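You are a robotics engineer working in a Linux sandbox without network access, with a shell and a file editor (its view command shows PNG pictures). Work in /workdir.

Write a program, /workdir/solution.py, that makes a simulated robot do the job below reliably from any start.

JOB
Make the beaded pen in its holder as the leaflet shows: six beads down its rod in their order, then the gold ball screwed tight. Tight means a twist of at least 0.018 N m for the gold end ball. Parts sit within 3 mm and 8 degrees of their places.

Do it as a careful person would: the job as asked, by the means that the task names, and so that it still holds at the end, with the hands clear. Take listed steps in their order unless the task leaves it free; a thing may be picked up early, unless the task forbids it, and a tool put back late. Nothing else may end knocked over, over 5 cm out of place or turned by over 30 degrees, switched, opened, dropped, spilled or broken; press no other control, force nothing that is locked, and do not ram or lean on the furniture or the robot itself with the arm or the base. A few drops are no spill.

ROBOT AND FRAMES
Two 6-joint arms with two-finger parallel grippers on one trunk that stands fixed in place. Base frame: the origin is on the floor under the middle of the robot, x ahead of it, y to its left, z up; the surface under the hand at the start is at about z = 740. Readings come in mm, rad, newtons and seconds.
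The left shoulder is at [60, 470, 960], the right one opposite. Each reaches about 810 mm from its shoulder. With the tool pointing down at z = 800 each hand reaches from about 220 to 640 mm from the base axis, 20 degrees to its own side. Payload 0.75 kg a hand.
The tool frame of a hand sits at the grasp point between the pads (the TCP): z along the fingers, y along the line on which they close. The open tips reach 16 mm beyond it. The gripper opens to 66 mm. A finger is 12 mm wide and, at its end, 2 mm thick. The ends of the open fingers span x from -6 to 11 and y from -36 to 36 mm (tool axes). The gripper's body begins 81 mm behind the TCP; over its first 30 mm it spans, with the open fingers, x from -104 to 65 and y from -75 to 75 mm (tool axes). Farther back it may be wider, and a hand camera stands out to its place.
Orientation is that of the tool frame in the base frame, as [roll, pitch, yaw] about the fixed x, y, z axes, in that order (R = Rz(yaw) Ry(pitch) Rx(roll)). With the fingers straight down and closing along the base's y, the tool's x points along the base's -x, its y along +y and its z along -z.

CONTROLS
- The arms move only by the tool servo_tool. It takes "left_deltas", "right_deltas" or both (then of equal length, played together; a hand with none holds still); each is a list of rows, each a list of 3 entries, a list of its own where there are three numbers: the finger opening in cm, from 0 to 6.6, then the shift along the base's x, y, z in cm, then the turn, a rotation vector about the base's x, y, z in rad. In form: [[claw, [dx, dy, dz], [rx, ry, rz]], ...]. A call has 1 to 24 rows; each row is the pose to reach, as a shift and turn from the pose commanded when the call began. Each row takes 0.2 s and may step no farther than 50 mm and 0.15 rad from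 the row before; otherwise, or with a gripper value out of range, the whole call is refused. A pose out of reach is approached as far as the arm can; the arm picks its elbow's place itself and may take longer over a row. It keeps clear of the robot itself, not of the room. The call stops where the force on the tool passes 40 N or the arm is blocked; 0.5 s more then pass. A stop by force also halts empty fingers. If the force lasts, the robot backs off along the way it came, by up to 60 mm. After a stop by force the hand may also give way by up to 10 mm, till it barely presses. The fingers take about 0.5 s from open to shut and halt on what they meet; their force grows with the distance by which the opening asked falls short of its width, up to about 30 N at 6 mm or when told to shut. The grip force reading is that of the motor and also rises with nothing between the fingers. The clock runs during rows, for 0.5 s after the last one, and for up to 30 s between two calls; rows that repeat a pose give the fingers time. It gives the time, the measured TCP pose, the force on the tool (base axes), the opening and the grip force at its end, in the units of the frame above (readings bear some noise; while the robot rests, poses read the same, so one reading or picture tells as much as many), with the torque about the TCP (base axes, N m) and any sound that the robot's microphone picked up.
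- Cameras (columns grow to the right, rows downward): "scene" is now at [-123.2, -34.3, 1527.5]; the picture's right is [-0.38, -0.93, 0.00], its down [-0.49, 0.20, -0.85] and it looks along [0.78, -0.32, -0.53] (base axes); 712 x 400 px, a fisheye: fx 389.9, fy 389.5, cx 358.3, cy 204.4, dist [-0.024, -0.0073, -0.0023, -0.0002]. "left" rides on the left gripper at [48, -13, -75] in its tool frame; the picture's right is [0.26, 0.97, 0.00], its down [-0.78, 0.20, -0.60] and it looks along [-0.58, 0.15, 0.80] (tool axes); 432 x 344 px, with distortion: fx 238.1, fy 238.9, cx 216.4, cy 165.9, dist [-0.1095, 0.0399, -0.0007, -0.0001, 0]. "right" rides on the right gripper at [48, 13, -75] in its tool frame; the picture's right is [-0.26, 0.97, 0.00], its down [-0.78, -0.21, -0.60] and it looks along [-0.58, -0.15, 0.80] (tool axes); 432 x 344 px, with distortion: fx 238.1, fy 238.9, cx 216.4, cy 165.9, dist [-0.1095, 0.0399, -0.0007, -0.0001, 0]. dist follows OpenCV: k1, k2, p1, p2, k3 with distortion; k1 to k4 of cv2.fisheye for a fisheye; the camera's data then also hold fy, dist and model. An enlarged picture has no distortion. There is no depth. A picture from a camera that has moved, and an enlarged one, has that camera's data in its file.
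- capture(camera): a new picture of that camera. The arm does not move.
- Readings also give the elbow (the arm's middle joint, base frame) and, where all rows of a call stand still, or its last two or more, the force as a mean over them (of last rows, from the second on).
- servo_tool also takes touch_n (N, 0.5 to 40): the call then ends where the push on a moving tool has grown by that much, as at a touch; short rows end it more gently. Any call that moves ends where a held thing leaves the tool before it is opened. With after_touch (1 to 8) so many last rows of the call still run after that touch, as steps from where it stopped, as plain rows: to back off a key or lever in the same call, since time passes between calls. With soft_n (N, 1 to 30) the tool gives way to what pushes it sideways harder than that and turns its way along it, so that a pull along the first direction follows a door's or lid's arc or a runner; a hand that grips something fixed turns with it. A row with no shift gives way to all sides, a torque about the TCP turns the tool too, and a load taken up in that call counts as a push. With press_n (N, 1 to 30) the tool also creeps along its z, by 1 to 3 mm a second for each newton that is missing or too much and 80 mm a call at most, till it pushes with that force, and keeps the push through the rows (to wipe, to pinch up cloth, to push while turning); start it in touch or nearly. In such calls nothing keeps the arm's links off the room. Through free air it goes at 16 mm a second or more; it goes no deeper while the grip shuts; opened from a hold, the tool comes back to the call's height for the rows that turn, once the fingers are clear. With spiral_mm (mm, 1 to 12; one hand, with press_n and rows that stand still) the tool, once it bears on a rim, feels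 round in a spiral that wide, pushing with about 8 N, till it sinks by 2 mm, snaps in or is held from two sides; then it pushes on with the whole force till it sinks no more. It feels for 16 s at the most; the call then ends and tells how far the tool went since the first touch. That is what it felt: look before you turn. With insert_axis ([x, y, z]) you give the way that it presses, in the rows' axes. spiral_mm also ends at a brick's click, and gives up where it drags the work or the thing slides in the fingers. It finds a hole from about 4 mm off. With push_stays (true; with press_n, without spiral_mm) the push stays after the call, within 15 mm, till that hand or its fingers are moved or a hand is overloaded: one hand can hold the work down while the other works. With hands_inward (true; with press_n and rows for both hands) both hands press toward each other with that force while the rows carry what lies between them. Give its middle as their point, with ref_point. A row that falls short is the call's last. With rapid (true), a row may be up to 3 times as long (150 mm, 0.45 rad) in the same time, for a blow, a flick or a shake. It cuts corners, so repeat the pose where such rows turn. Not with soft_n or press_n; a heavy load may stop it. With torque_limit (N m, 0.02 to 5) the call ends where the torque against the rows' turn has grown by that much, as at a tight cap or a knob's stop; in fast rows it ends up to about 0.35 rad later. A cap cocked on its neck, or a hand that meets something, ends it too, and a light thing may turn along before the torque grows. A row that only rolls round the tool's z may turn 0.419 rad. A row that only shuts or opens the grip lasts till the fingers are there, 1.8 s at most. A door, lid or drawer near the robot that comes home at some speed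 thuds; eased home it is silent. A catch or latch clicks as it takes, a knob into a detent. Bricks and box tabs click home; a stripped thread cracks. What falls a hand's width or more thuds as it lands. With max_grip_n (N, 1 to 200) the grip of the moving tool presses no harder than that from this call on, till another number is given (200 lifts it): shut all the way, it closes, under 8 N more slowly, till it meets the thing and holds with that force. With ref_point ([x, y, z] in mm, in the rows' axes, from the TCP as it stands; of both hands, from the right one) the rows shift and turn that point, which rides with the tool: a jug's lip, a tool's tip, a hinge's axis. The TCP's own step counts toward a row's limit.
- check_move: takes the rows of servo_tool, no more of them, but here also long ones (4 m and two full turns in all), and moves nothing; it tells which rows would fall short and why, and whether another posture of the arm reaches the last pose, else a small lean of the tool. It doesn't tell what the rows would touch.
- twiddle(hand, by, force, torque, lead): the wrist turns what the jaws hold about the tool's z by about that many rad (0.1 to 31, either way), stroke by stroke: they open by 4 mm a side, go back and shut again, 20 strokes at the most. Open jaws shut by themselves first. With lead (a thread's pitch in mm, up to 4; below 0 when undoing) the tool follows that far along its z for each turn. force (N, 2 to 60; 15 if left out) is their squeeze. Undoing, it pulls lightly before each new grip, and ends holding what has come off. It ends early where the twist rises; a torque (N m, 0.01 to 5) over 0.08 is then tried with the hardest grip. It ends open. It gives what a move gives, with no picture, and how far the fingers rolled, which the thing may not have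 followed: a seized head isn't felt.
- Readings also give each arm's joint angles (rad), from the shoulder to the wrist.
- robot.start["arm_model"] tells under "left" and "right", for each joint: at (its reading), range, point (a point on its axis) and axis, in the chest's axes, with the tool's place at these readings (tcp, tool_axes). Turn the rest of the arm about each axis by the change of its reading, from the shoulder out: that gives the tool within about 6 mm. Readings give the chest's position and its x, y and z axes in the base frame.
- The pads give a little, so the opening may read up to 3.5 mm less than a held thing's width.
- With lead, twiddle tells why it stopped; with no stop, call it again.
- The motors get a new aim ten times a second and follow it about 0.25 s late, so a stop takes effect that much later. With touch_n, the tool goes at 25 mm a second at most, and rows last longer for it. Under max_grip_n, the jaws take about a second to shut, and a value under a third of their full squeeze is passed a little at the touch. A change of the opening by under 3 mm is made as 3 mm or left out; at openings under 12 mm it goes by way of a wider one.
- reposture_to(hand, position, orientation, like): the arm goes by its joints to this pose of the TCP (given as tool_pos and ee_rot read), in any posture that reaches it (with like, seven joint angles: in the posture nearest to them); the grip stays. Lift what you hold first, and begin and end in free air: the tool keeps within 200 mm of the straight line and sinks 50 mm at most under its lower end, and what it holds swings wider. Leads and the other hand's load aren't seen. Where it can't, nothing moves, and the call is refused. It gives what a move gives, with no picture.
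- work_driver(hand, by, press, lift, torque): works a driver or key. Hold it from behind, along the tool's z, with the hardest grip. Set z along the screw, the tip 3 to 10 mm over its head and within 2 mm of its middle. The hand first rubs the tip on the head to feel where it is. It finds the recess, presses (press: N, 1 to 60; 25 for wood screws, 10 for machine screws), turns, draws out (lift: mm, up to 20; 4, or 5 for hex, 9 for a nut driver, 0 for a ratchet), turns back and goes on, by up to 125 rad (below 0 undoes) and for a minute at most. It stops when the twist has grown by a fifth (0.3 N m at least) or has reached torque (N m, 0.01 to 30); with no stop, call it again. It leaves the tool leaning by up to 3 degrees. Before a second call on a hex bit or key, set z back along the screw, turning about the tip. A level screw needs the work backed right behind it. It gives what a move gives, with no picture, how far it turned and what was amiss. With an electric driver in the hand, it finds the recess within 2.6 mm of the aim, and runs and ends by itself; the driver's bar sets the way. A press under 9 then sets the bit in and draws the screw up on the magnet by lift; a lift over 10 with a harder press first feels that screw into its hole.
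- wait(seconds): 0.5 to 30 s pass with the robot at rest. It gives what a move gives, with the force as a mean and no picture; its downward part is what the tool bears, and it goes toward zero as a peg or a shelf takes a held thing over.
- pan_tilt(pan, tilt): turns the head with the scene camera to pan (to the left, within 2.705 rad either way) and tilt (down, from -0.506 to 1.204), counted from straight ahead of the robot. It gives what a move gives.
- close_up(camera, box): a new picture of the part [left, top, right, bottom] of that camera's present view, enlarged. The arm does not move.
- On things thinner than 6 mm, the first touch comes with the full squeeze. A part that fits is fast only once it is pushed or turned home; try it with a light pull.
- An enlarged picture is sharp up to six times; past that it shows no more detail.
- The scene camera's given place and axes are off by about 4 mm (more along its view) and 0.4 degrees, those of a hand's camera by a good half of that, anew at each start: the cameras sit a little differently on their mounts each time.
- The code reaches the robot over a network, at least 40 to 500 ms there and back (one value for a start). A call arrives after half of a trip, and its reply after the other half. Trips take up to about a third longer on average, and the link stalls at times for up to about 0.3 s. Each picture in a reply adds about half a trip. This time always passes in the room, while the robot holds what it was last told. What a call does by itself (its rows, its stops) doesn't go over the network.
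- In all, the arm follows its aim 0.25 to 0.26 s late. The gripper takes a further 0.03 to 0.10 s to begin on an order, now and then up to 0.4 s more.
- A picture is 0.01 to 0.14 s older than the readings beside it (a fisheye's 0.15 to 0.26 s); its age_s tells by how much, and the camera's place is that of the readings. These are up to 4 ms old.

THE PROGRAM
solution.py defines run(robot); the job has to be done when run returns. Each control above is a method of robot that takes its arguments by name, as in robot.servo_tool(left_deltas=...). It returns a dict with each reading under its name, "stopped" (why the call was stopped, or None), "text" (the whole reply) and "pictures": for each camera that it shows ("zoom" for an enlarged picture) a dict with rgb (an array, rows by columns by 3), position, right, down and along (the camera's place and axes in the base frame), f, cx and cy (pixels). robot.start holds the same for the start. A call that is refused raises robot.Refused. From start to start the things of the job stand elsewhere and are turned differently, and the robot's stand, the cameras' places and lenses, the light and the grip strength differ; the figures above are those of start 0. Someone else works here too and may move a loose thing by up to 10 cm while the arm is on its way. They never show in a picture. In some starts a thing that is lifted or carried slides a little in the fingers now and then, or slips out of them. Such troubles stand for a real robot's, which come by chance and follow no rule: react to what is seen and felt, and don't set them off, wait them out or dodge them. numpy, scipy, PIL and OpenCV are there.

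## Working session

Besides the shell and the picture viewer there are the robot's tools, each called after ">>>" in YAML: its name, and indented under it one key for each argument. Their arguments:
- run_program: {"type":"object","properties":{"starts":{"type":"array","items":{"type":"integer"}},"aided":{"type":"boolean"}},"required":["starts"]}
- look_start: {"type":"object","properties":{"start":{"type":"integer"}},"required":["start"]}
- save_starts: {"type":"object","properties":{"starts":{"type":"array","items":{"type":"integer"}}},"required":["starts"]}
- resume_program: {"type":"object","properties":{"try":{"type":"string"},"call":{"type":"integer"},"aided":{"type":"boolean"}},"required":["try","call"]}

Start 0 reads:
t: 0.0
left_tool_pos: [339.4, 97.5, 1031.8]
left_ee_rot: [3.126, -0.014, 3.138]
left_ft_force: [0.8, 0.1, 0.6]
left_moment: [0.0, 0.01, 0.0]
left_opening: 65.9
left_grip_force: 0.1
left_joint angles: [0.927, 0.394, 0.0, 1.117, 0.002, 1.651, 0.922]
left_elbow: [162.1, 334.1, 1214.1]
right_tool_pos: [266.2, -113.1, 1064.9]
right_ee_rot: [-3.124, -0.011, -3.136]
right_ft_force: [0.6, 0.8, -0.4]
right_moment: [0.01, -0.01, 0.01]
right_opening: 65.9
right_grip_force: 0.1
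right_joint angles: [1.047, 0.195, 0.0, 1.3, 0.0, 1.665, 1.04]
right_elbow: [118.2, -369.0, 1242.9]
chest position: [0.0, -0.1, 959.9]
chest axes: [[1.0, 0.0, 0.0], [0.0, 1.0, 0.0], [0.0, 0.0, 1.0]]
head pan, tilt: [-0.389, 0.562]
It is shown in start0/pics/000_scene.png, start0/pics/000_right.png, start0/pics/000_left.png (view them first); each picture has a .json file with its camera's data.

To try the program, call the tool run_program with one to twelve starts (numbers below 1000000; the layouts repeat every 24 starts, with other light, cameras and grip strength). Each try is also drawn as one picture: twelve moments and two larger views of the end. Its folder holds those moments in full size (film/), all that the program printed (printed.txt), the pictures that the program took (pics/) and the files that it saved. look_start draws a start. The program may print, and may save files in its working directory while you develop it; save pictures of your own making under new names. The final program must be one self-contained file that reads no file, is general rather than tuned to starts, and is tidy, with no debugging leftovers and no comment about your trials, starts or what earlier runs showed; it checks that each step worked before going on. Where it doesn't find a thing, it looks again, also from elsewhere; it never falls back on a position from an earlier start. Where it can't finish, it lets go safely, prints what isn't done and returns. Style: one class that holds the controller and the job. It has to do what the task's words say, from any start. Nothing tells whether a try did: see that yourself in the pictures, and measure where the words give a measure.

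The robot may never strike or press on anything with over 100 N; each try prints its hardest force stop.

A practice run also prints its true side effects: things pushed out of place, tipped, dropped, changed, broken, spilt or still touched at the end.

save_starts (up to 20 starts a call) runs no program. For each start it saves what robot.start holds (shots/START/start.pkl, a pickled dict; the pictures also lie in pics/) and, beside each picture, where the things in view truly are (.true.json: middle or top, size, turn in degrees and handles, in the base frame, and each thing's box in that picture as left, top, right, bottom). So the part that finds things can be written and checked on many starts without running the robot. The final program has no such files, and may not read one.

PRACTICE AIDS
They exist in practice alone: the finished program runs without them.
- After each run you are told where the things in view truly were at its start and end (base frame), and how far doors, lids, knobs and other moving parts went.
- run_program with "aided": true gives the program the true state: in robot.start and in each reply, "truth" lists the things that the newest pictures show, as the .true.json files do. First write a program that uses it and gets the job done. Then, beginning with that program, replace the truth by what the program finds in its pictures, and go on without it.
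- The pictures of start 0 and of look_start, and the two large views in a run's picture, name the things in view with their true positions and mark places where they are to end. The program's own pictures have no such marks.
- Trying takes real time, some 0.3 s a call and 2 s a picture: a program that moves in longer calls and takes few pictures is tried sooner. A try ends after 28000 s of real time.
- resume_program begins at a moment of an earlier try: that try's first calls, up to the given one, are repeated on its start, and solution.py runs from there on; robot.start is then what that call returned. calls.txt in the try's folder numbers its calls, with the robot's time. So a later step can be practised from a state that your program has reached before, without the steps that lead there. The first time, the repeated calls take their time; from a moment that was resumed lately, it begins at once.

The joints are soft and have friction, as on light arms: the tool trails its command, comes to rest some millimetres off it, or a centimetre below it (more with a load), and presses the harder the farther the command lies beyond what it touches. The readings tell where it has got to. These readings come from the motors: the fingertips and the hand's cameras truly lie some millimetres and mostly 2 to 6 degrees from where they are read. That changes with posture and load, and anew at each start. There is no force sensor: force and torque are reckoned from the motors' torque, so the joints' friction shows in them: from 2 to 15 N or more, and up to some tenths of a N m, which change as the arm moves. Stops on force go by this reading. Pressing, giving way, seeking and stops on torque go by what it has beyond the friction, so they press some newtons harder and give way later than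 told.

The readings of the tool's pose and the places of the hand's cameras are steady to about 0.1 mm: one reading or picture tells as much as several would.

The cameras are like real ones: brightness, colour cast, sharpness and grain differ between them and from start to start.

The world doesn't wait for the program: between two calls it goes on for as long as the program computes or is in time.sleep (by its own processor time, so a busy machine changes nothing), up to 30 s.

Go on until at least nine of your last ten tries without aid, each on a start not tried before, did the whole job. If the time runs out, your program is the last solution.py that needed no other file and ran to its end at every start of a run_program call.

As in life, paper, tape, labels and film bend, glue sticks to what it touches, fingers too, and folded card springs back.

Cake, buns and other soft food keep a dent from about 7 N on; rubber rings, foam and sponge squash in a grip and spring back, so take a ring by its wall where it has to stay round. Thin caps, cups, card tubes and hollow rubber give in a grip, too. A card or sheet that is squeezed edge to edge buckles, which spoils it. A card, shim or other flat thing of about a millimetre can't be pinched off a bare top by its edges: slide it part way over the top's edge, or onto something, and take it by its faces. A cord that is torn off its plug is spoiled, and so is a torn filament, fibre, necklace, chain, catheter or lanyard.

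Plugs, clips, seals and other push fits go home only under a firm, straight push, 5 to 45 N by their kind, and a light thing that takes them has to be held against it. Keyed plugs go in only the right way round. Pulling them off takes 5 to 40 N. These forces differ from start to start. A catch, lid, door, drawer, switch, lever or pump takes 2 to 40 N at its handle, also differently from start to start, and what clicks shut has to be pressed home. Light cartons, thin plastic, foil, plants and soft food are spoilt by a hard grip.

```bash
cd /workdir && ls -laR . | head -60 && cat start0/pics/*.json && nproc && free -g && python3 -c "import cv2, numpy, scipy; print(cv2.__version__, numpy.__version__, scipy.__version__)"
```

```text
.:
total 16
drwxr-xr-x  4 agent agent 4096 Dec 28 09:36 .
drwxr-xr-x 22 root  root  4096 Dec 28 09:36 ..
drwxr-xr-x  2 agent agent 4096 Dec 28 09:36 pics
drwxr-xr-x  3 agent agent 4096 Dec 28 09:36 start0

./pics:
total 8
drwxr-xr-x 2 agent agent 4096 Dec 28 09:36 .
drwxr-xr-x 4 agent agent 4096 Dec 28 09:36 ..

./start0:
total 12
drwxr-xr-x 3 agent agent 4096 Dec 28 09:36 .
drwxr-xr-x 4 agent agent 4096 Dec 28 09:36 ..
drwxr-xr-x 2 agent agent 4096 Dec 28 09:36 pics

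./start0/pics:
total 752
drwxr-xr-x 2 agent agent   4096 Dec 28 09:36 .
drwxr-xr-x 3 agent agent   4096 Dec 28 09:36 ..
-rw-r--r-- 1 agent agent    275 Jan  1  1970 000_left.json
-rw-r--r-- 1 agent agent 200087 Jan  1  1970 000_left.png
-rw-r--r-- 1 agent agent    276 Jan  1  1970 000_right.json
-rw-r--r-- 1 agent agent 179898 Jan  1  1970 000_right.png
-rw-r--r-- 1 agent agent    276 Jan  1  1970 000_scene.json
-rw-r--r-- 1 agent agent 364910 Jan  1  1970 000_scene.png
{"position": [293.1, 84.3, 1106.3], "right": [-0.2516, 0.9676, 0.0195], "down": [0.7846, 0.1921, 0.5895], "along": [0.5666, 0.1637, -0.8075], "f": 238.1, "cx": 216.4, "cy": 165.9, "fy": 238.9, "dist": [-0.1095, 0.0399, -0.0007, -0.0001, 0], "model": "radial", "age_s": 0.107}{"position": [218.7, -100.5, 1140.3], "right": [0.2504, 0.968, -0.0195], "down": [0.7826, -0.1905, 0.5926], "along": [0.57, -0.1636, -0.8052], "f": 238.1, "cx": 216.4, "cy": 165.9, "fy": 238.9, "dist": [-0.1095, 0.0399, -0.0007, -0.0001, 0], "model": "radial", "age_s": 0.137}{"position": [-123.2, -34.3, 1527.5], "right": [-0.3789, -0.9254, 0.0], "down": [-0.4937, 0.2021, -0.8458], "along": [0.7828, -0.3205, -0.5334], "f": 389.9, "cx": 358.3, "cy": 204.4, "fy": 389.5, "dist": [-0.024, -0.0073, -0.0023, -0.0002], "model": "fisheye", "age_s": 0.206}2
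               total        used        free      shared  buff/cache   available
Mem:               3           0           3           0           0           3
Swap:              0           0           0
4.12.0 2.3.5 1.16.1
```

View /workdir/start0/pics/000_scene.png

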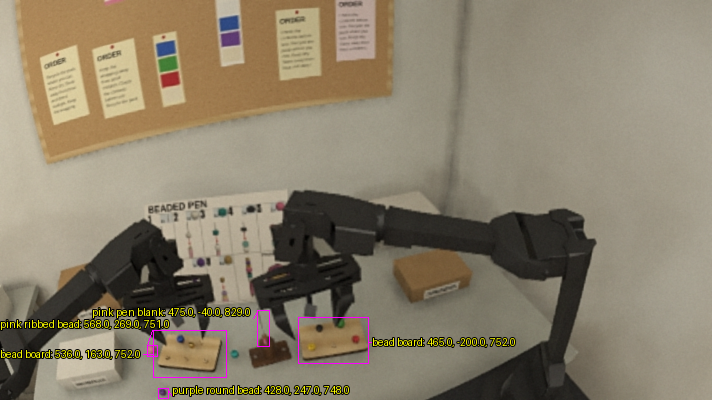

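View /workdir/start0/pics/000_right.png

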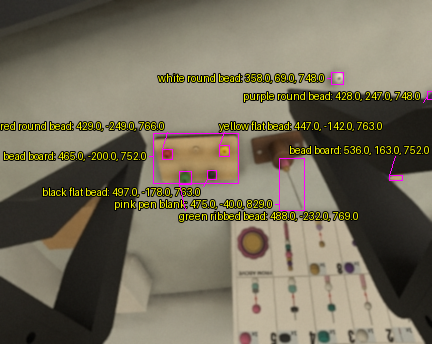

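View /workdir/start0/pics/000_left.png

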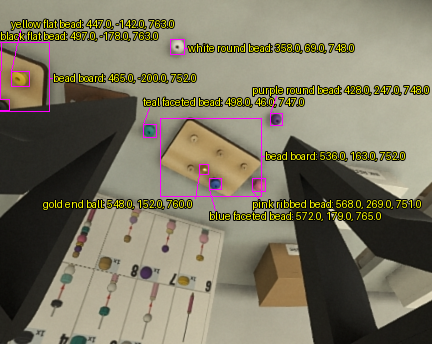

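>>> save_starts:
  starts: [0,1,2,3,4,5,6,7,8,9,10,11]

```text
shots/0: start.pkl, pics/000_scene.true.json, pics/000_right.true.json, pics/000_left.true.json
shots/1: start.pkl, pics/000_scene.true.json, pics/000_right.true.json, pics/000_left.true.json
shots/2: start.pkl, pics/000_scene.true.json, pics/000_right.true.json, pics/000_left.true.json
shots/3: start.pkl, pics/000_scene.true.json, pics/000_right.true.json, pics/000_left.true.json
shots/4: start.pkl, pics/000_scene.true.json, pics/000_right.true.json, pics/000_left.true.json
shots/5: start.pkl, pics/000_scene.true.json, pics/000_right.true.json, pics/000_left.true.json
shots/6: start.pkl, pics/000_scene.true.json, pics/000_right.true.json, pics/000_left.true.json
shots/7: start.pkl, pics/000_scene.true.json, pics/000_right.true.json, pics/000_left.true.json
shots/8: start.pkl, pics/000_scene.true.json, pics/000_right.true.json, pics/000_left.true.json
shots/9: start.pkl, pics/000_scene.true.json, pics/000_right.true.json, pics/000_left.true.json
shots/10: start.pkl, pics/000_scene.true.json, pics/000_right.true.json, pics/000_left.true.json
shots/11: start.pkl, pics/000_scene.true.json, pics/000_right.true.json, pics/000_left.true.json
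```

>>> look_start:
  start: 1

```text
t: 0.0
left_tool_pos: [375.3, 335.9, 1076.5]
left_ee_rot: [3.134, -0.019, 3.141]
left_ft_force: [-0.5, -0.3, 0.1]
left_moment: [-0.01, -0.01, 0.0]
left_opening: 66.1
left_grip_force: 0.0
left_joint angles: [0.401, -0.042, 0.0, 1.566, 0.002, 1.639, 0.4]
left_elbow: [102.9, 451.9, 1261.9]
right_tool_pos: [347.4, -52.6, 989.3]
right_ee_rot: [-3.123, -0.014, -3.136]
right_ft_force: [0.4, 0.3, 0.7]
right_moment: [0.01, 0.01, -0.02]
right_opening: 66.1
right_grip_force: 0.0
right_joint angles: [0.967, 0.569, 0.0, 0.974, 0.002, 1.623, 0.96]
right_elbow: [179.9, -296.1, 1181.2]
chest position: [-0.1, 0.1, 960.1]
chest axes: [[1.0, 0.0, 0.0], [0.0, 1.0, 0.0], [0.0, 0.0, 1.0]]
head pan, tilt: [0.403, 0.841]
pictures: runs/002_start1/pics/000_scene.png, runs/002_start1/pics/000_right.png, runs/002_start1/pics/000_left.png
```

```bash
cd /workdir && cat shots/0/pics/000_scene.true.json; echo; cat shots/0/pics/000_left.true.json; echo; python3 -c "
import pickle
d=pickle.load(open('shots/0/start.pkl','rb'))
for k,v in d.items():
    if k!='pictures': print(k,repr(v))
for k,v in d['pictures'].items(): print(k,{a:(b if a!='rgb' else b.shape) for a,b in v.items()})
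"; ls shots/0/pics; pip list 2>/dev/null
```

```text
{"time_s": 0.0, "things": [{"name": "white round bead", "centre": [358.0, 69.0, 748.0], "size": [19.0, 19.0, 17.0], "yaw": -112.0, "tilt": 0, "foot_top_z": [740.0, 757.0]}, {"name": "teal faceted bead", "centre": [498.0, 46.0, 747.0], "size": [21.0, 21.0, 15.0], "yaw": 81.0, "tilt": 0, "foot_top_z": [740.0, 755.0]}, {"name": "black flat bead", "centre": [497.0, -178.0, 763.0], "size": [19.0, 19.0, 10.0], "yaw": -100.0, "tilt": 0, "foot_top_z": [758.0, 768.0]}, {"name": "pink ribbed bead", "centre": [568.0, 269.0, 751.0], "size": [24.0, 24.0, 21.0], "yaw": -20.0, "tilt": 90, "foot_top_z": [735.0, 767.0], "box": [147, 345, 157, 356]}, {"name": "yellow flat bead", "centre": [447.0, -142.0, 763.0], "size": [19.0, 19.0, 10.0], "yaw": -100.0, "tilt": 0, "foot_top_z": [758.0, 768.0]}, {"name": "purple round bead", "centre": [428.0, 247.0, 748.0], "size": [19.0, 19.0, 17.0], "yaw": 2.0, "tilt": 0, "foot_top_z": [740.0, 757.0], "box": [158, 388, 168, 398]}, {"name": "gold end ball", "centre": [548.0, 152.0, 760.0], "size": [16.0, 16.0, 16.0], "yaw": -100.0, "tilt": 0, "foot_top_z": [752.0, 768.0]}, {"name": "pink pen blank", "centre": [475.0, -40.0, 829.0], "size": [12.0, 14.0, 168.0], "yaw": -90.0, "tilt": 0, "foot_top_z": [745.0, 913.0], "box": [257, 310, 269, 346]}, {"name": "bead board", "centre": [536.0, 163.0, 752.0], "size": [160.0, 104.0, 24.0], "yaw": -110.0, "tilt": 0, "foot_top_z": [740.0, 764.0], "box": [153, 330, 226, 377]}, {"name": "blue faceted bead", "centre": [572.0, 179.0, 765.0], "size": [21.0, 21.0, 15.0], "yaw": -110.0, "tilt": 0, "foot_top_z": [758.0, 773.0]}, {"name": "red round bead", "centre": [429.0, -249.0, 766.0], "size": [19.0, 19.0, 17.0], "yaw": -100.0, "tilt": 0, "foot_top_z": [758.0, 775.0]},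 {"name": "bead board", "centre": [465.0, -200.0, 752.0], "size": [160.0, 104.0, 24.0], "yaw": -100.0, "tilt": 0, "foot_top_z": [740.0, 764.0], "box": [298, 317, 368, 363]}, {"name": "green ribbed bead", "centre": [488.0, -232.0, 769.0], "size": [24.0, 24.0, 21.0], "yaw": -100.0, "tilt": 0, "foot_top_z": [758.0, 779.0]}]}
{"time_s": 0.0, "things": [{"name": "white round bead", "centre": [358.0, 69.0, 748.0], "size": [19.0, 19.0, 17.0], "yaw": -112.0, "tilt": 0, "foot_top_z": [740.0, 757.0], "box": [170, 39, 184, 54]}, {"name": "teal faceted bead", "centre": [498.0, 46.0, 747.0], "size": [21.0, 21.0, 15.0], "yaw": 81.0, "tilt": 0, "foot_top_z": [740.0, 755.0], "box": [143, 124, 156, 137]}, {"name": "black flat bead", "centre": [497.0, -178.0, 763.0], "size": [19.0, 19.0, 10.0], "yaw": -100.0, "tilt": 0, "foot_top_z": [758.0, 768.0], "box": [-7, 99, 9, 110]}, {"name": "pink ribbed bead", "centre": [568.0, 269.0, 751.0], "size": [24.0, 24.0, 21.0], "yaw": -20.0, "tilt": 90, "foot_top_z": [735.0, 767.0], "box": [252, 178, 265, 191]}, {"name": "yellow flat bead", "centre": [447.0, -142.0, 763.0], "size": [19.0, 19.0, 10.0], "yaw": -100.0, "tilt": 0, "foot_top_z": [758.0, 768.0], "box": [11, 71, 29, 86]}, {"name": "purple round bead", "centre": [428.0, 247.0, 748.0], "size": [19.0, 19.0, 17.0], "yaw": 2.0, "tilt": 0, "foot_top_z": [740.0, 757.0], "box": [270, 113, 282, 125]}, {"name": "gold end ball", "centre": [548.0, 152.0, 760.0], "size": [16.0, 16.0, 16.0], "yaw": -100.0, "tilt": 0, "foot_top_z": [752.0, 768.0], "box": [199, 164, 208, 174]}, {"name": "pink pen blank", "centre": [475.0, -40.0, 829.0], "size": [12.0, 14.0, 168.0], "yaw": -90.0, "tilt": 0, "foot_top_z": [745.0, 913.0]}, {"name": "bead board", "centre": [536.0, 163.0, 752.0], "size": [160.0, 104.0, 24.0], "yaw":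 -110.0, "tilt": 0, "foot_top_z": [740.0, 764.0], "box": [160, 118, 261, 196]}, {"name": "blue faceted bead", "centre": [572.0, 179.0, 765.0], "size": [21.0, 21.0, 15.0], "yaw": -110.0, "tilt": 0, "foot_top_z": [758.0, 773.0], "box": [209, 178, 221, 189]}, {"name": "red round bead", "centre": [429.0, -249.0, 766.0], "size": [19.0, 19.0, 17.0], "yaw": -100.0, "tilt": 0, "foot_top_z": [758.0, 775.0]}, {"name": "bead board", "centre": [465.0, -200.0, 752.0], "size": [160.0, 104.0, 24.0], "yaw": -100.0, "tilt": 0, "foot_top_z": [740.0, 764.0], "box": [-10, 42, 49, 111]}, {"name": "green ribbed bead", "centre": [488.0, -232.0, 769.0], "size": [24.0, 24.0, 21.0], "yaw": -100.0, "tilt": 0, "foot_top_z": [758.0, 779.0]}]}
stopped None
text 't: 0.0\nleft_tool_pos: [339.4, 97.5, 1031.8]\nleft_ee_rot: [3.126, -0.014, 3.138]\nleft_ft_force: [0.8, 0.1, 0.6]\nleft_moment: [0.0, 0.01, 0.0]\nleft_opening: 65.9\nleft_grip_force: 0.1\nleft_joint angles: [0.927, 0.394, 0.0, 1.117, 0.002, 1.651, 0.922]\nleft_elbow: [162.1, 334.1, 1214.1]\nright_tool_pos: [266.2, -113.1, 1064.9]\nright_ee_rot: [-3.124, -0.011, -3.136]\nright_ft_force: [0.6, 0.8, -0.4]\nright_moment: [0.01, -0.01, 0.01]\nright_opening: 65.9\nright_grip_force: 0.1\nright_joint angles: [1.047, 0.195, 0.0, 1.3, 0.0, 1.665, 1.04]\nright_elbow: [118.2, -369.0, 1242.9]\nchest position: [0.0, -0.1, 959.9]\nchest axes: [[1.0, 0.0, 0.0], [0.0, 1.0, 0.0], [0.0, 0.0, 1.0]]\nhead pan, tilt: [-0.389, 0.562]'
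t 0.0
left_tool_pos [339.4, 97.5, 1031.8]
left_ee_rot [3.126, -0.014, 3.138]
left_ft_force [0.8, 0.1, 0.6]
left_moment [0.0, 0.01, 0.0]
left_opening 65.9
left_grip_force 0.1
left_joint angles [0.927, 0.394, 0.0, 1.117, 0.002, 1.651, 0.922]
left_elbow [162.1, 334.1, 1214.1]
right_tool_pos [266.2, -113.1, 1064.9]
right_ee_rot [-3.124, -0.011, -3.136]
right_ft_force [0.6, 0.8, -0.4]
right_moment [0.01, -0.01, 0.01]
right_opening 65.9
right_grip_force 0.1
right_joint angles [1.047, 0.195, 0.0, 1.3, 0.0, 1.665, 1.04]
right_elbow [118.2, -369.0, 1242.9]
chest position [0.0, -0.1, 959.9]
chest axes [[1.0, 0.0, 0.0], [0.0, 1.0, 0.0], [0.0, 0.0, 1.0]]
head pan, tilt [-0.389, 0.562]
arm_model {'left': {'at': [0.9266, 0.39479, 0.0, 1.11753, 0.00157, 1.65108, 0.92153], 'range': [[-3.05433, 3.05433], [-1.81514, 1.22173], [0.0, 0.0], [0.03491, 3.10669], [-3.05433, 3.05433], [-1.8326, 2.19911], [-3.05433, 3.05433]], 'point': [[60.0, 470.0, -48.1], [60.0, 470.0, 0.0], [60.0, 470.0, 0.0], [162.3, 333.8, 254.0], [282.2, 174.2, 265.7], [342.2, 94.3, 271.6], [340.7, 96.1, 166.9]], 'axis': [[0.0, 0.0, -1.0], [0.7996, 0.6006, 0.0], [0.0, 0.0, 0.0], [0.7996, 0.6006, 0.0], [-0.5995, 0.7982, -0.0585], [0.7996, 0.6005, -0.0016], [0.0143, -0.0164, 0.9998]], 'slides': [False, False, False, False, False, False, False], 'tcp': [339.4, 97.6, 71.9], 'tool_axes': [[-0.9999, 0.0043, 0.0136], [0.0045, 0.9999, 0.0163], [-0.0135, 0.0164, -0.9998]]}, 'right': {'at': [1.04702, 0.19635, 0.0, 1.30097, 0.00017, 1.66522, 1.04091], 'range': [[-3.05433, 3.05433], [-1.81514, 1.22173], [0.0, 0.0], [0.03491, 3.10669], [-3.05433, 3.05433], [-1.8326, 2.19911], [-3.05433, 3.05433]], 'point': [[60.0, -470.0, -48.0], [60.0, -470.0, 0.0], [60.0, -470.0, 0.0], [118.5, -368.7, 282.6], [218.2, -196.0, 297.3], [268.1, -109.7, 304.7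], [267.0, -111.6, 199.9]], 'axis': [[0.0, 0.0, 1.0], [-0.8659, 0.5002, 0.0], [0.0, 0.0, 0.0], [-0.8659, 0.5002, 0.0], [0.4988, 0.8636, 0.0735], [-0.8659, 0.5001, 0.0001], [-0.0106, -0.018, -0.9998]], 'slides': [False, False, False, False, False, False, False], 'tcp': [266.1, -113.3, 105.0], 'tool_axes': [[-0.9999, -0.0053, 0.0099], [-0.0055, 0.9998, -0.018], [-0.0098, -0.018, -0.9998]]}}
scene {'position': array([-123.2,  -34.3, 1527.5]), 'right': array([-0.3789, -0.9254,  0.    ]), 'down': array([-0.4937,  0.2021, -0.8458]), 'along': array([ 0.7828, -0.3205, -0.5334]), 'f': 389.9, 'cx': 358.3, 'cy': 204.4, 'fy': 389.5, 'dist': array([-0.024 , -0.0073, -0.0023, -0.0002]), 'model': 'fisheye', 'age_s': 0.206, 'rgb': (400, 712, 3)}
right {'position': array([ 218.7, -100.5, 1140.3]), 'right': array([ 0.2504,  0.968 , -0.0195]), 'down': array([ 0.7826, -0.1905,  0.5926]), 'along': array([ 0.57  , -0.1636, -0.8052]), 'f': 238.1, 'cx': 216.4, 'cy': 165.9, 'fy': 238.9, 'dist': array([-1.095e-01,  3.990e-02, -7.000e-04, -1.000e-04,  0.000e+00]), 'model': 'radial', 'age_s': 0.137, 'rgb': (344, 432, 3)}
left {'position': array([ 293.1,   84.3, 1106.3]), 'right': array([-0.2516,  0.9676,  0.0195]), 'down': array([0.7846, 0.1921, 0.5895]), 'along': array([ 0.5666,  0.1637, -0.8075]), 'f': 238.1, 'cx': 216.4, 'cy': 165.9, 'fy': 238.9, 'dist': array([-1.095e-01,  3.990e-02, -7.000e-04, -1.000e-04,  0.000e+00]), 'model': 'radial', 'age_s': 0.107, 'rgb': (344, 432, 3)}
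000_left.json
000_left.png
000_left.true.json
000_right.json
000_right.png
000_right.true.json
000_scene.json
000_scene.png
000_scene.true.json
```

```bash
cd /workdir && python3 -c "
import cv2,numpy as np
ims=[cv2.imread(f'shots/{i}/pics/000_scene.png') for i in range(12)]
for i,im in enumerate(ims): cv2.putText(im,str(i),(5,25),0,1,(0,0,255),2)
cv2.imwrite('pics/m1.png',np.vstack([np.hstack(ims[r*2:r*2+2]) for r in range(3)]))
cv2.imwrite('pics/m2.png',np.vstack([np.hstack(ims[6+r*2:6+r*2+2]) for r in range(3)]))
"
```

```text
(no output)
```

View /workdir/pics/m1.png

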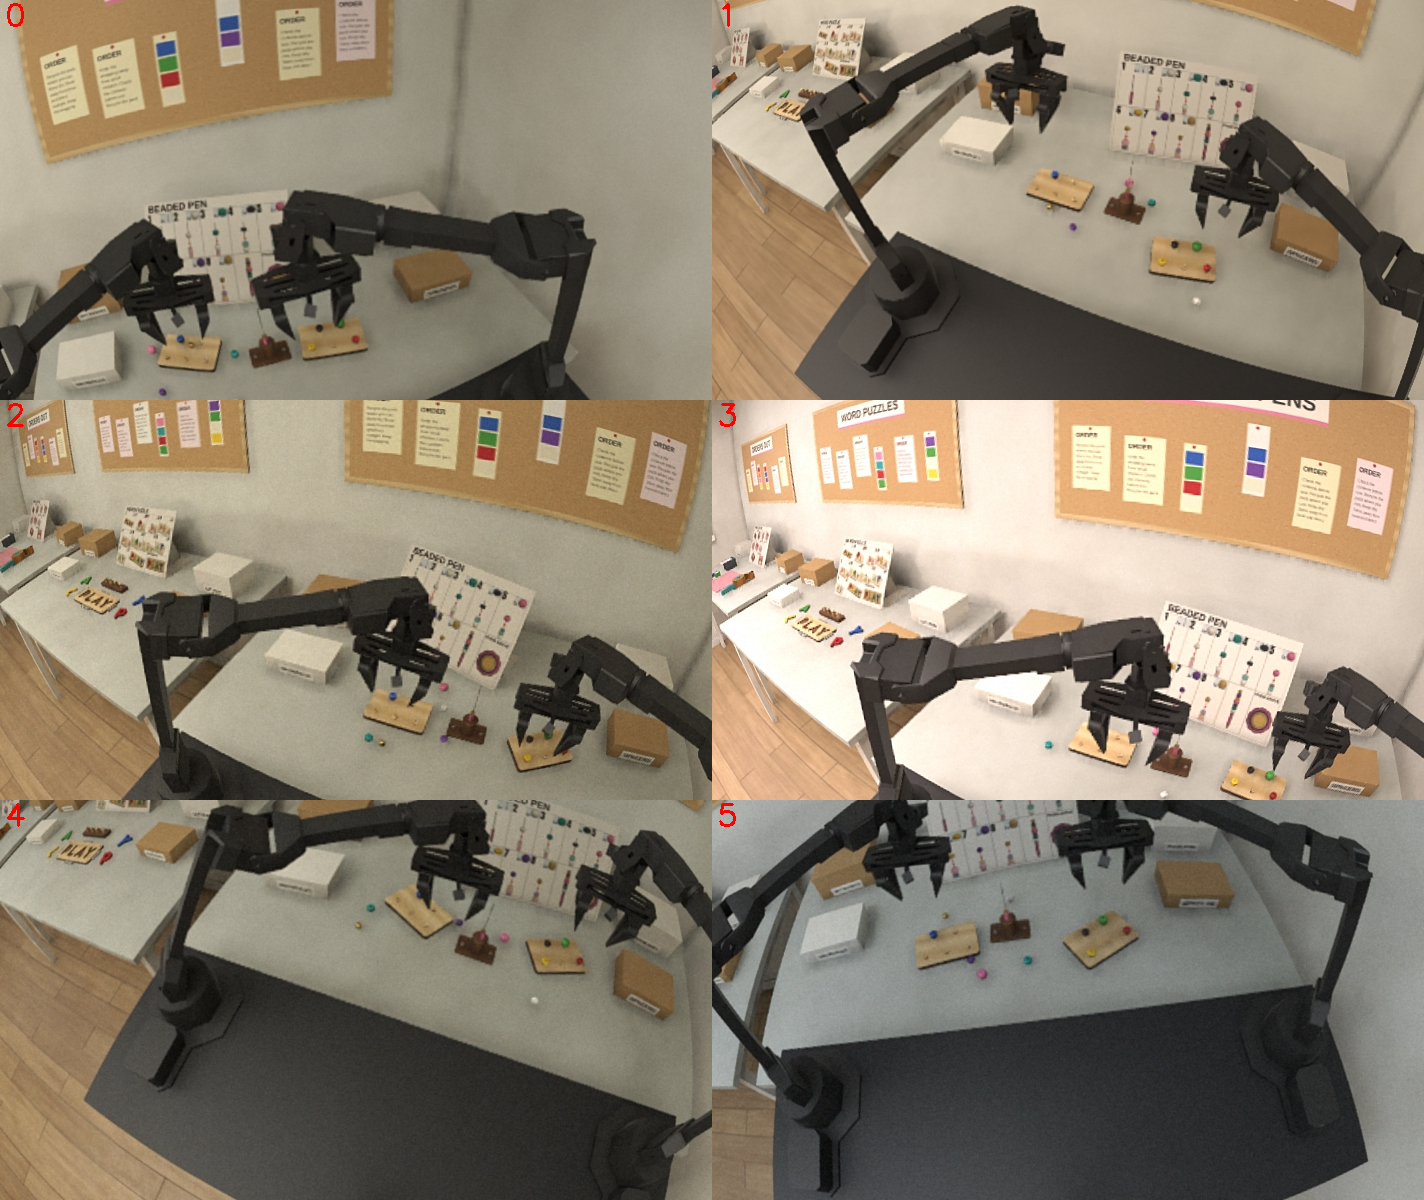

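View /workdir/pics/m2.png

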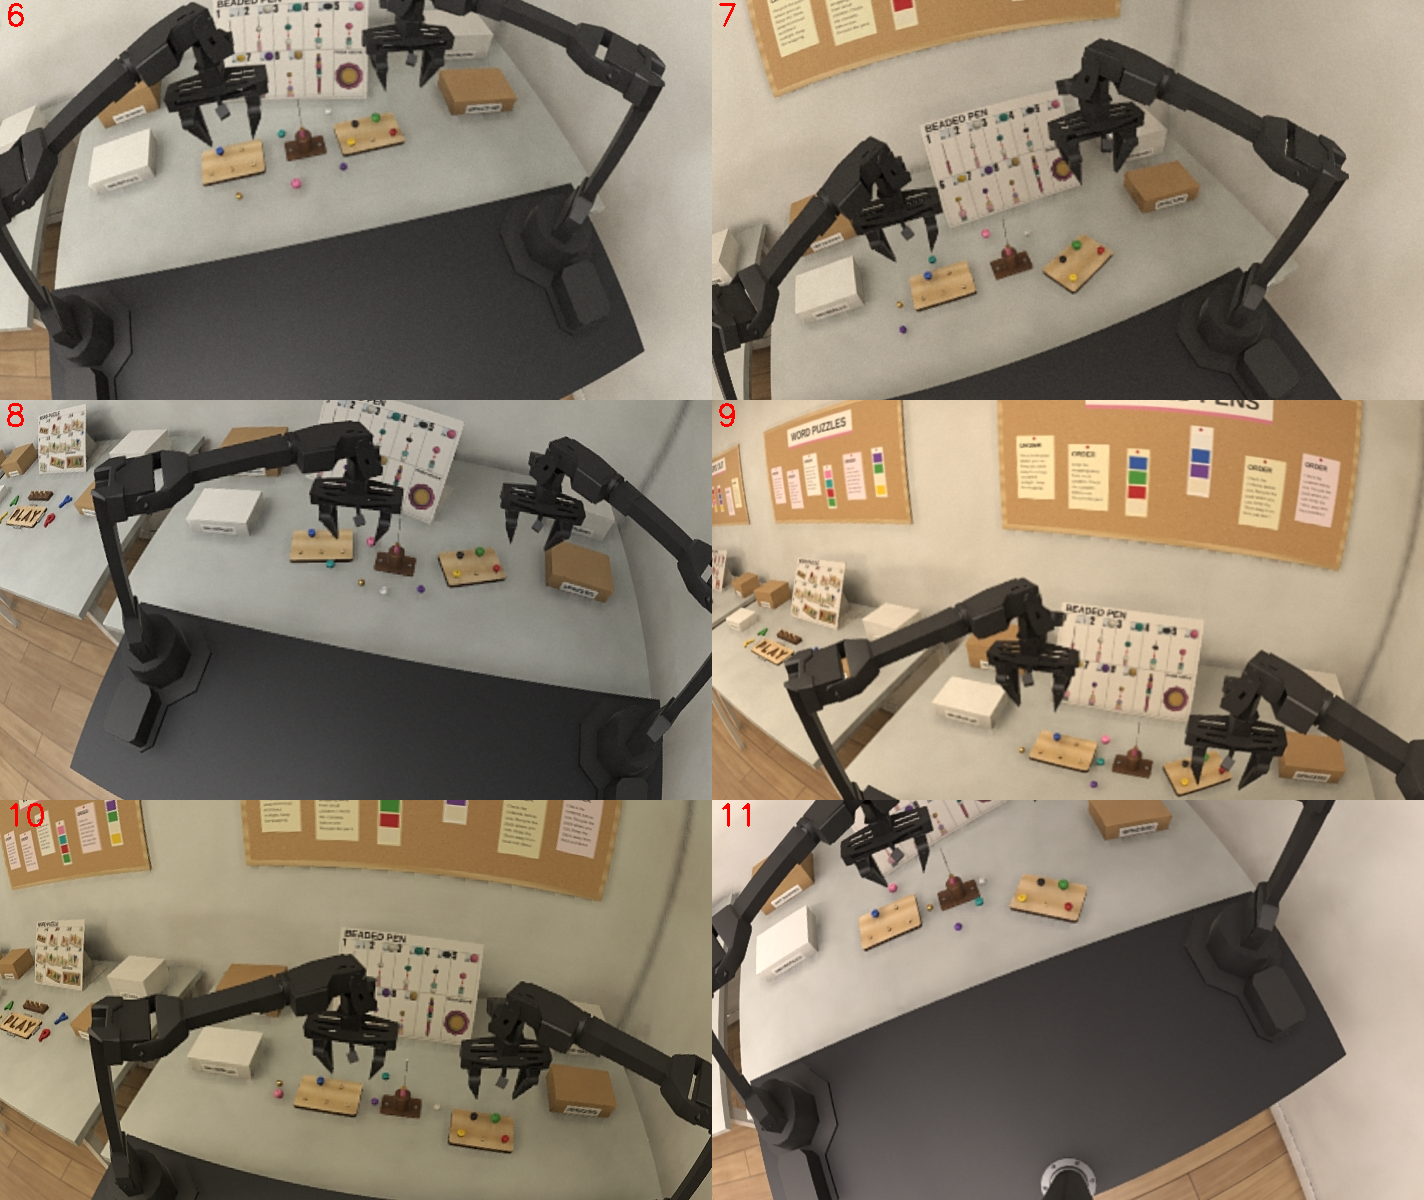

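```bash
cd /workdir && python3 -c "
import json,glob
for i in range(12):
    d={}
    for c in ['scene','left','right']:
        for t in json.load(open(f'shots/{i}/pics/000_{c}.true.json'))['things']:
            d[(t['name'],tuple(t['centre']))]=t
    print('---',i)
    for k in sorted(d):
        t=d[k]; print('  ',t['name'],t['centre'],t['size'],t['yaw'],t['tilt'],t['foot_top_z'], {a:b for a,b in t.items() if a not in ('name','centre','size','yaw','tilt','foot_top_z','box')})
" | head -200
```

```text
--- 0
   bead board [465.0, -200.0, 752.0] [160.0, 104.0, 24.0] -100.0 0 [740.0, 764.0] {}
   bead board [536.0, 163.0, 752.0] [160.0, 104.0, 24.0] -110.0 0 [740.0, 764.0] {}
   black flat bead [497.0, -178.0, 763.0] [19.0, 19.0, 10.0] -100.0 0 [758.0, 768.0] {}
   blue faceted bead [572.0, 179.0, 765.0] [21.0, 21.0, 15.0] -110.0 0 [758.0, 773.0] {}
   gold end ball [548.0, 152.0, 760.0] [16.0, 16.0, 16.0] -100.0 0 [752.0, 768.0] {}
   green ribbed bead [488.0, -232.0, 769.0] [24.0, 24.0, 21.0] -100.0 0 [758.0, 779.0] {}
   pink pen blank [475.0, -40.0, 829.0] [12.0, 14.0, 168.0] -90.0 0 [745.0, 913.0] {}
   pink ribbed bead [568.0, 269.0, 751.0] [24.0, 24.0, 21.0] -20.0 90 [735.0, 767.0] {}
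   purple round bead [428.0, 247.0, 748.0] [19.0, 19.0, 17.0] 2.0 0 [740.0, 757.0] {}
   red round bead [429.0, -249.0, 766.0] [19.0, 19.0, 17.0] -100.0 0 [758.0, 775.0] {}
   teal faceted bead [498.0, 46.0, 747.0] [21.0, 21.0, 15.0] 81.0 0 [740.0, 755.0] {}
   white round bead [358.0, 69.0, 748.0] [19.0, 19.0, 17.0] -112.0 0 [740.0, 757.0] {}
   yellow flat bead [447.0, -142.0, 763.0] [19.0, 19.0, 10.0] -100.0 0 [758.0, 768.0] {}
--- 1
   bead board [430.0, -21.0, 752.0] [160.0, 104.0, 24.0] -79.0 0 [740.0, 764.0] {}
   bead board [525.0, 345.0, 752.0] [160.0, 104.0, 24.0] -90.0 0 [740.0, 764.0] {}
   black flat bead [453.0, 11.0, 763.0] [19.0, 19.0, 10.0] -79.0 0 [758.0, 768.0] {}
   blue faceted bead [553.0, 372.0, 765.0] [21.0, 21.0, 15.0] -90.0 0 [758.0, 773.0] {}
   brown supply box [610.0, -340.0, 767.0] [190.0, 130.0, 55.0] -94.0 0 [740.0, 795.0] {}
   gold end ball [456.0, 342.0, 748.0] [16.0, 16.0, 16.0] 30.0 0 [740.0, 756.0] {}
   green ribbed bead [463.0, -42.0, 769.0] [24.0, 24.0, 21.0] -79.0 0 [758.0, 779.0] {}
   pink ribbed bead [618.0, 179.0, 751.0] [24.0, 24.0, 21.0] -121.0 0 [740.0, 761.0] {}
   purple round bead [417.0, 261.0, 748.0] [19.0, 19.0, 17.0] 157.0 0 [740.0, 757.0] {}
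   red round bead [413.0, -79.0, 766.0] [19.0, 19.0, 17.0] -79.0 0 [758.0, 775.0] {}
   white round bead [328.0, -77.0, 749.0] [19.0, 19.0, 17.0] 128.0 113 [734.0, 763.0] {}
   yellow flat bead [393.0, 27.0, 763.0] [19.0, 19.0, 10.0] -79.0 0 [758.0, 768.0] {}
--- 2
   bead board [520.0, -191.0, 752.0] [160.0, 104.0, 24.0] -64.0 0 [740.0, 764.0] {}
   bead board [525.0, 195.0, 752.0] [160.0, 104.0, 24.0] -90.0 0 [740.0, 764.0] {}
   black flat bead [533.0, -154.0, 763.0] [19.0, 19.0, 10.0] -64.0 0 [758.0, 768.0] {}
   blue faceted bead [553.0, 222.0, 765.0] [21.0, 21.0, 15.0] -90.0 0 [758.0, 773.0] {}
   gold end ball [412.0, 198.0, 748.0] [16.0, 16.0, 16.0] -9.0 0 [740.0, 756.0] {}
   green ribbed bead [557.0, -203.0, 769.0] [24.0, 24.0, 21.0] -64.0 0 [758.0, 779.0] {}
   pink pen blank [525.0, 10.0, 829.0] [12.0, 14.0, 168.0] -90.0 0 [745.0, 913.0] {}
   pink ribbed bead [651.0, 104.0, 751.0] [24.0, 24.0, 21.0] 24.0 0 [740.0, 761.0] {}
   red round bead [519.0, -252.0, 766.0] [19.0, 19.0, 17.0] -64.0 0 [758.0, 775.0] {}
   teal faceted bead [415.0, 234.0, 747.0] [21.0, 21.0, 15.0] 158.0 0 [740.0, 755.0] {}
   white round bead [574.0, 86.0, 748.0] [19.0, 19.0, 17.0] -33.0 0 [740.0, 757.0] {}
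   yellow flat bead [470.0, -155.0, 763.0] [19.0, 19.0, 10.0] -64.0 0 [758.0, 768.0] {}
--- 3
   bead board [516.0, -166.0, 752.0] [160.0, 104.0, 24.0] -102.0 0 [740.0, 764.0] {}
   bead board [525.0, 245.0, 752.0] [160.0, 104.0, 24.0] -90.0 0 [740.0, 764.0] {}
   black flat bead [549.0, -145.0, 763.0] [19.0, 19.0, 10.0] -102.0 0 [758.0, 768.0] {}
   blue faceted bead [553.0, 272.0, 765.0] [21.0, 21.0, 15.0] -90.0 0 [758.0, 773.0] {}
   brown supply box [610.0, -440.0, 767.0] [190.0, 130.0, 55.0] -94.0 0 [740.0, 795.0] {}
   gold end ball [601.0, 272.0, 748.0] [16.0, 16.0, 16.0] 33.0 0 [740.0, 756.0] {}
   green ribbed bead [538.0, -198.0, 769.0] [24.0, 24.0, 21.0] -102.0 0 [758.0, 779.0] {}
   pink pen blank [525.0, 60.0, 829.0] [12.0, 14.0, 168.0] -90.0 0 [745.0, 913.0] {}
   pink ribbed bead [617.0, 127.0, 751.0] [24.0, 24.0, 21.0] 36.0 0 [740.0, 761.0] {}
   purple round bead [400.0, -33.0, 748.0] [19.0, 19.0, 17.0] 105.0 0 [740.0, 757.0] {}
   red round bead [477.0, -213.0, 766.0] [19.0, 19.0, 17.0] -102.0 0 [758.0, 775.0] {}
   teal faceted bead [463.0, 375.0, 747.0] [21.0, 21.0, 15.0] 102.0 0 [740.0, 755.0] {}
   white round bead [423.0, 52.0, 749.0] [19.0, 19.0, 17.0] -47.0 90 [736.0, 761.0] {}
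   yellow flat bead [500.0, -107.0, 763.0] [19.0, 19.0, 10.0] -102.0 0 [758.0, 768.0] {}
--- 4
   bead board [539.0, 129.0, 752.0] [160.0, 104.0, 24.0] -121.0 0 [740.0, 764.0] {}
   bead board [546.0, -256.0, 752.0] [160.0, 104.0, 24.0] -66.0 0 [740.0, 764.0] {}
   black flat bead [561.0, -220.0, 763.0] [19.0, 19.0, 10.0] -66.0 0 [758.0, 768.0] {}
   blue faceted bead [577.0, 138.0, 765.0] [21.0, 21.0, 15.0] -121.0 0 [758.0, 773.0] {}
   gold end ball [429.0, 252.0, 748.0] [16.0, 16.0, 16.0] 66.0 0 [740.0, 756.0] {}
   green ribbed bead [583.0, -269.0, 769.0] [24.0, 24.0, 21.0] -66.0 0 [758.0, 779.0] {}
   pink pen blank [475.0, -40.0, 829.0] [12.0, 14.0, 168.0] -90.0 0 [745.0, 913.0] {}
   pink ribbed bead [538.0, -104.0, 751.0] [24.0, 24.0, 21.0] -39.0 0 [740.0, 761.0] {}
   purple round bead [538.0, 18.0, 748.0] [19.0, 19.0, 17.0] -65.0 0 [740.0, 757.0] {}
   red round bead [543.0, -316.0, 766.0] [19.0, 19.0, 17.0] -66.0 0 [758.0, 775.0] {}
   white round bead [382.0, -209.0, 748.0] [19.0, 19.0, 17.0] -68.0 0 [740.0, 757.0] {}
   yellow flat bead [499.0, -218.0, 763.0] [19.0, 19.0, 10.0] -66.0 0 [758.0, 768.0] {}
--- 5
   bead board [416.0, -157.0, 752.0] [160.0, 104.0, 24.0] -61.0 0 [740.0, 764.0] {}
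   bead board [456.0, 221.0, 752.0] [160.0, 104.0, 24.0] -83.0 0 [740.0, 764.0] {}
   black flat bead [427.0, -120.0, 763.0] [19.0, 19.0, 10.0] -61.0 0 [758.0, 768.0] {}
   blue faceted bead [481.0, 251.0, 765.0] [21.0, 21.0, 15.0] -83.0 0 [758.0, 773.0] {}
   gold end ball [554.0, 229.0, 748.0] [16.0, 16.0, 16.0] 86.0 0 [740.0, 756.0] {}
   green ribbed bead [454.0, -167.0, 769.0] [24.0, 24.0, 21.0] -61.0 0 [758.0, 779.0] {}
   pink pen blank [475.0, 60.0, 829.0] [12.0, 14.0, 168.0] -90.0 0 [745.0, 913.0] {}
   pink ribbed bead [352.0, 130.0, 751.0] [24.0, 24.0, 21.0] -67.0 0 [740.0, 761.0] {}
   purple round bead [399.0, 157.0, 748.0] [19.0, 19.0, 17.0] 141.0 0 [740.0, 757.0] {}
   red round bead [418.0, -218.0, 766.0] [19.0, 19.0, 17.0] -61.0 0 [758.0, 775.0] {}
   teal faceted bead [376.0, 23.0, 747.0] [21.0, 21.0, 15.0] -12.0 0 [740.0, 755.0] {}
   yellow flat bead [365.0, -124.0, 763.0] [19.0, 19.0, 10.0] -61.0 0 [758.0, 768.0] {}
--- 6
   bead board [475.0, 145.0, 752.0] [160.0, 104.0, 24.0] -90.0 0 [740.0, 764.0] {}
   bead board [480.0, -203.0, 752.0] [160.0, 104.0, 24.0] -87.0 0 [740.0, 764.0] {}
   black flat bead [507.0, -175.0, 763.0] [19.0, 19.0, 10.0] -87.0 0 [758.0, 768.0] {}
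   blue faceted bead [503.0, 172.0, 765.0] [21.0, 21.0, 15.0] -90.0 0 [758.0, 773.0] {}
   gold end ball [370.0, 134.0, 748.0] [16.0, 16.0, 16.0] -102.0 0 [740.0, 756.0] {}
   green ribbed bead [509.0, -229.0, 769.0] [24.0, 24.0, 21.0] -87.0 0 [758.0, 779.0] {}
   pink pen blank [475.0, -40.0, 829.0] [12.0, 14.0, 168.0] -90.0 0 [745.0, 913.0] {}
   pink ribbed bead [369.0, -3.0, 751.0] [24.0, 24.0, 21.0] 70.0 0 [740.0, 761.0] {}
   purple round bead [392.0, -119.0, 748.0] [19.0, 19.0, 17.0] -156.0 0 [740.0, 757.0] {}
   red round bead [455.0, -259.0, 766.0] [19.0, 19.0, 17.0] -87.0 0 [758.0, 775.0] {}
   teal faceted bead [533.0, 12.0, 747.0] [21.0, 21.0, 15.0] -83.0 0 [740.0, 755.0] {}
   white round bead [578.0, -120.0, 748.0] [19.0, 19.0, 17.0] 9.0 0 [740.0, 757.0] {}
   yellow flat bead [449.0, -151.0, 763.0] [19.0, 19.0, 10.0] -87.0 0 [758.0, 768.0] {}
--- 7
   bead board [413.0, -298.0, 752.0] [160.0, 104.0, 24.0] -64.0 0 [740.0, 764.0] {}
   bead board [475.0, 45.0, 752.0] [160.0, 104.0, 24.0] -90.0 0 [740.0, 764.0] {}
   black flat bead [426.0, -262.0, 763.0] [19.0, 19.0, 10.0] -64.0 0 [758.0, 768.0] {}
   blue faceted bead [503.0, 72.0, 765.0] [21.0, 21.0, 15.0] -90.0 0 [758.0, 773.0] {}
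   gold end ball [455.0, 162.0, 748.0] [16.0, 16.0, 16.0] -90.0 0 [740.0, 756.0] {}
   green ribbed bead [450.0, -310.0, 769.0] [24.0, 24.0, 21.0] -64.0 0 [758.0, 779.0] {}
   pink pen blank [475.0, -140.0, 829.0] [12.0, 14.0, 168.0] -90.0 0 [745.0, 913.0] {}
   purple round bead [380.0, 165.0, 748.0] [19.0, 19.0, 17.0] 60.0 0 [740.0, 757.0] {}
   red round bead [412.0, -359.0, 766.0] [19.0, 19.0, 17.0] -64.0 0 [758.0, 775.0] {}
   teal faceted bead [567.0, 53.0, 747.0] [21.0, 21.0, 15.0] -125.0 0 [740.0, 755.0] {}
   white round bead [559.0, -213.0, 748.0] [19.0, 19.0, 17.0] -66.0 0 [740.0, 757.0] {}
   yellow flat bead [364.0, -262.0, 763.0] [19.0, 19.0, 10.0] -64.0 0 [758.0, 768.0] {}
--- 8
   bead board [492.0, 254.0, 752.0] [160.0, 104.0, 24.0] -77.0 0 [740.0, 764.0] {}
   bead board [510.0, -134.0, 752.0] [160.0, 104.0, 24.0] -68.0 0 [740.0, 764.0] {}
   blue faceted bead [513.0, 287.0, 765.0] [21.0, 21.0, 15.0] -77.0 0 [758.0, 773.0] {}
   brown supply box [560.0, -440.0, 767.0] [190.0, 130.0, 55.0] -94.0 0 [740.0, 795.0] {}
   gold end ball [396.0, 129.0, 748.0] [16.0, 16.0, 16.0] 121.0 0 [740.0, 756.0] {}
   green ribbed bead [546.0, -149.0, 769.0] [24.0, 24.0, 21.0] -68.0 0 [758.0, 779.0] {}
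   pink pen blank [475.0, 60.0, 829.0] [12.0, 14.0, 168.0] -90.0 0 [745.0, 913.0] {}
   pink ribbed bead [528.0, 132.0, 751.0] [24.0, 24.0, 21.0] -123.0 0 [740.0, 761.0] {}
   purple round bead [408.0, -13.0, 748.0] [19.0, 19.0, 17.0] -71.0 0 [740.0, 757.0] {}
   red round bead [504.0, -195.0, 766.0] [19.0, 19.0, 17.0] -68.0 0 [758.0, 775.0] {}
   teal faceted bead [435.0, 216.0, 747.0] [21.0, 21.0, 15.0] -169.0 0 [740.0, 755.0] {}
   white round bead [385.0, 72.0, 748.0] [19.0, 19.0, 17.0] 173.0 0 [740.0, 757.0] {}
   yellow flat bead [463.0, -94.0, 763.0] [19.0, 19.0, 10.0] -68.0 0 [758.0, 768.0] {}
--- 9
   bead board [525.0, 245.0, 752.0] [160.0, 104.0, 24.0] -90.0 0 [740.0, 764.0] {}
   bead board [535.0, -111.0, 752.0] [160.0, 104.0, 24.0] -60.0 0 [740.0, 764.0] {}
   black flat bead [546.0, -73.0, 763.0] [19.0, 19.0, 10.0] -60.0 0 [758.0, 768.0] {}
   blue faceted bead [553.0, 272.0, 765.0] [21.0, 21.0, 15.0] -90.0 0 [758.0, 773.0] {}
   gold end ball [492.0, 350.0, 748.0] [16.0, 16.0, 16.0] -139.0 0 [740.0, 756.0] {}
   green ribbed bead [573.0, -120.0, 769.0] [24.0, 24.0, 21.0] -60.0 0 [758.0, 779.0] {}
   pink pen blank [525.0, 60.0, 829.0] [12.0, 14.0, 168.0] -90.0 0 [745.0, 913.0] {}
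   pink ribbed bead [592.0, 148.0, 751.0] [24.0, 24.0, 21.0] 51.0 0 [740.0, 761.0] {}
   purple round bead [438.0, 140.0, 748.0] [19.0, 19.0, 17.0] -179.0 0 [740.0, 757.0] {}
   red round bead [537.0, -171.0, 766.0] [19.0, 19.0, 17.0] -60.0 0 [758.0, 775.0] {}
   teal faceted bead [515.0, 142.0, 747.0] [21.0, 21.0, 15.0] -144.0 0 [740.0, 755.0] {}
   white round bead [401.0, -14.0, 748.0] [19.0, 19.0, 17.0] -176.0 0 [740.0, 757.0] {}
   yellow flat bead [484.0, -77.0, 763.0] [19.0, 19.0, 10.0] -60.0 0 [758.0, 768.0] {}
--- 10
   bead board [422.0, -195.0, 752.0] [160.0, 104.0, 24.0] -95.0 0 [740.0, 764.0] {}
   bead board [475.0, 195.0, 752.0] [160.0, 104.0, 24.0] -90.0 0 [740.0, 764.0] {}
   black flat bead [452.0, -170.0, 763.0] [19.0, 19.0, 10.0] -95.0 0 [758.0, 768.0] {}
   blue faceted bead [503.0, 222.0, 765.0] [21.0, 21.0, 15.0] -90.0 0 [758.0, 773.0] {}
   green ribbed bead [448.0, -224.0, 769.0] [24.0, 24.0, 21.0] -95.0 0 [758.0, 779.0] {}
   pink pen blank [475.0, 10.0, 829.0] [12.0, 14.0, 168.0] -90.0 0 [745.0, 913.0] {}
   pink ribbed bead [450.0, 320.0, 751.0] [24.0, 24.0, 21.0] 12.0 0 [740.0, 761.0] {}
   purple round bead [475.0, 77.0, 748.0] [19.0, 19.0, 17.0] -52.0 0 [740.0, 757.0] {}
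   red round bead [390.0, -247.0, 766.0] [19.0, 19.0, 17.0] -95.0 0 [758.0, 775.0] {}
   teal faceted bead [565.0, 61.0, 747.0] [21.0, 21.0, 15.0] 21.0 0 [740.0, 755.0] {}
   white round bead [480.0, -80.0, 748.0] [19.0, 19.0, 17.0] -98.0 0 [740.0, 757.0] {}
   yellow flat bead [399.0, -139.0, 763.0] [19.0, 19.0, 10.0] -95.0 0 [758.0, 768.0] {}
--- 11
   bead board [373.0, -187.0, 752.0] [160.0, 104.0, 24.0] -127.0 0 [740.0, 764.0] {}
   bead board [475.0, 195.0, 752.0] [160.0, 104.0, 24.0] -90.0 0 [740.0, 764.0] {}
   black flat bead [411.0, -182.0, 763.0] [19.0, 19.0, 10.0] -127.0 0 [758.0, 768.0] {}
   blue faceted bead [503.0, 222.0, 765.0] [21.0, 21.0, 15.0] -90.0 0 [758.0, 773.0] {}
   gold end ball [466.0, 85.0, 748.0] [16.0, 16.0, 16.0] -54.0 0 [740.0, 756.0] {}
   green ribbed bead [379.0, -226.0, 769.0] [24.0, 24.0, 21.0] -127.0 0 [758.0, 779.0] {}
   pink pen blank [475.0, 10.0, 829.0] [12.0, 14.0, 168.0] -90.0 0 [745.0, 913.0] {}
   pink ribbed bead [576.0, 169.0, 751.0] [24.0, 24.0, 21.0] 28.0 0 [740.0, 761.0] {}
   purple round bead [379.0, 32.0, 748.0] [19.0, 19.0, 17.0] 69.0 0 [740.0, 757.0] {}
   red round bead [318.0, -213.0, 766.0] [19.0, 19.0, 17.0] -127.0 0 [758.0, 775.0] {}
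   teal faceted bead [428.0, -32.0, 747.0] [21.0, 21.0, 15.0] -82.0 0 [740.0, 755.0] {}
   yellow flat bead [383.0, -127.0, 763.0] [19.0, 19.0, 10.0] -127.0 0 [758.0, 768.0] {}
```

```bash
cd /workdir && cat > solution.py <<'EOF'
import numpy as np, cv2
def run(robot):
    def save(n,p): cv2.imwrite(n+'.png',p['rgb'][:,:,::-1]); print(n,p['rgb'].shape,{k:v for k,v in p.items() if k!='rgb'})
    print([m for m in dir(robot) if not m.startswith('_')])
    r=robot.servo_tool(left_deltas=[[6.6,[-0.5*i,1.0*i,0.3*i],[0,0,0]] for i in range(1,21)],right_deltas=[[6.6,[-0.3*i,-1.2*i,0.3*i],[0,0,0]] for i in range(1,21)])
    print(r['text'], r['pictures'].keys())
    r=robot.pan_tilt(pan=0,tilt=0.7)
    print(r['text'], r['pictures'].keys())
    r=robot.capture(camera='scene')
    print(r['text'], r.keys())
    p=r['pictures']['scene']; save('scene',p)
    for i,b in enumerate([[270,110,450,260],[280,120,370,190],[350,120,440,190],[280,180,370,250],[350,180,440,250],[300,240,420,320]]):
        r=robot.close_up(camera='scene',box=b)
        print(r['text'])
        save('z%d'%i,r['pictures']['zoom'])
EOF
```

```text
(no output)
```

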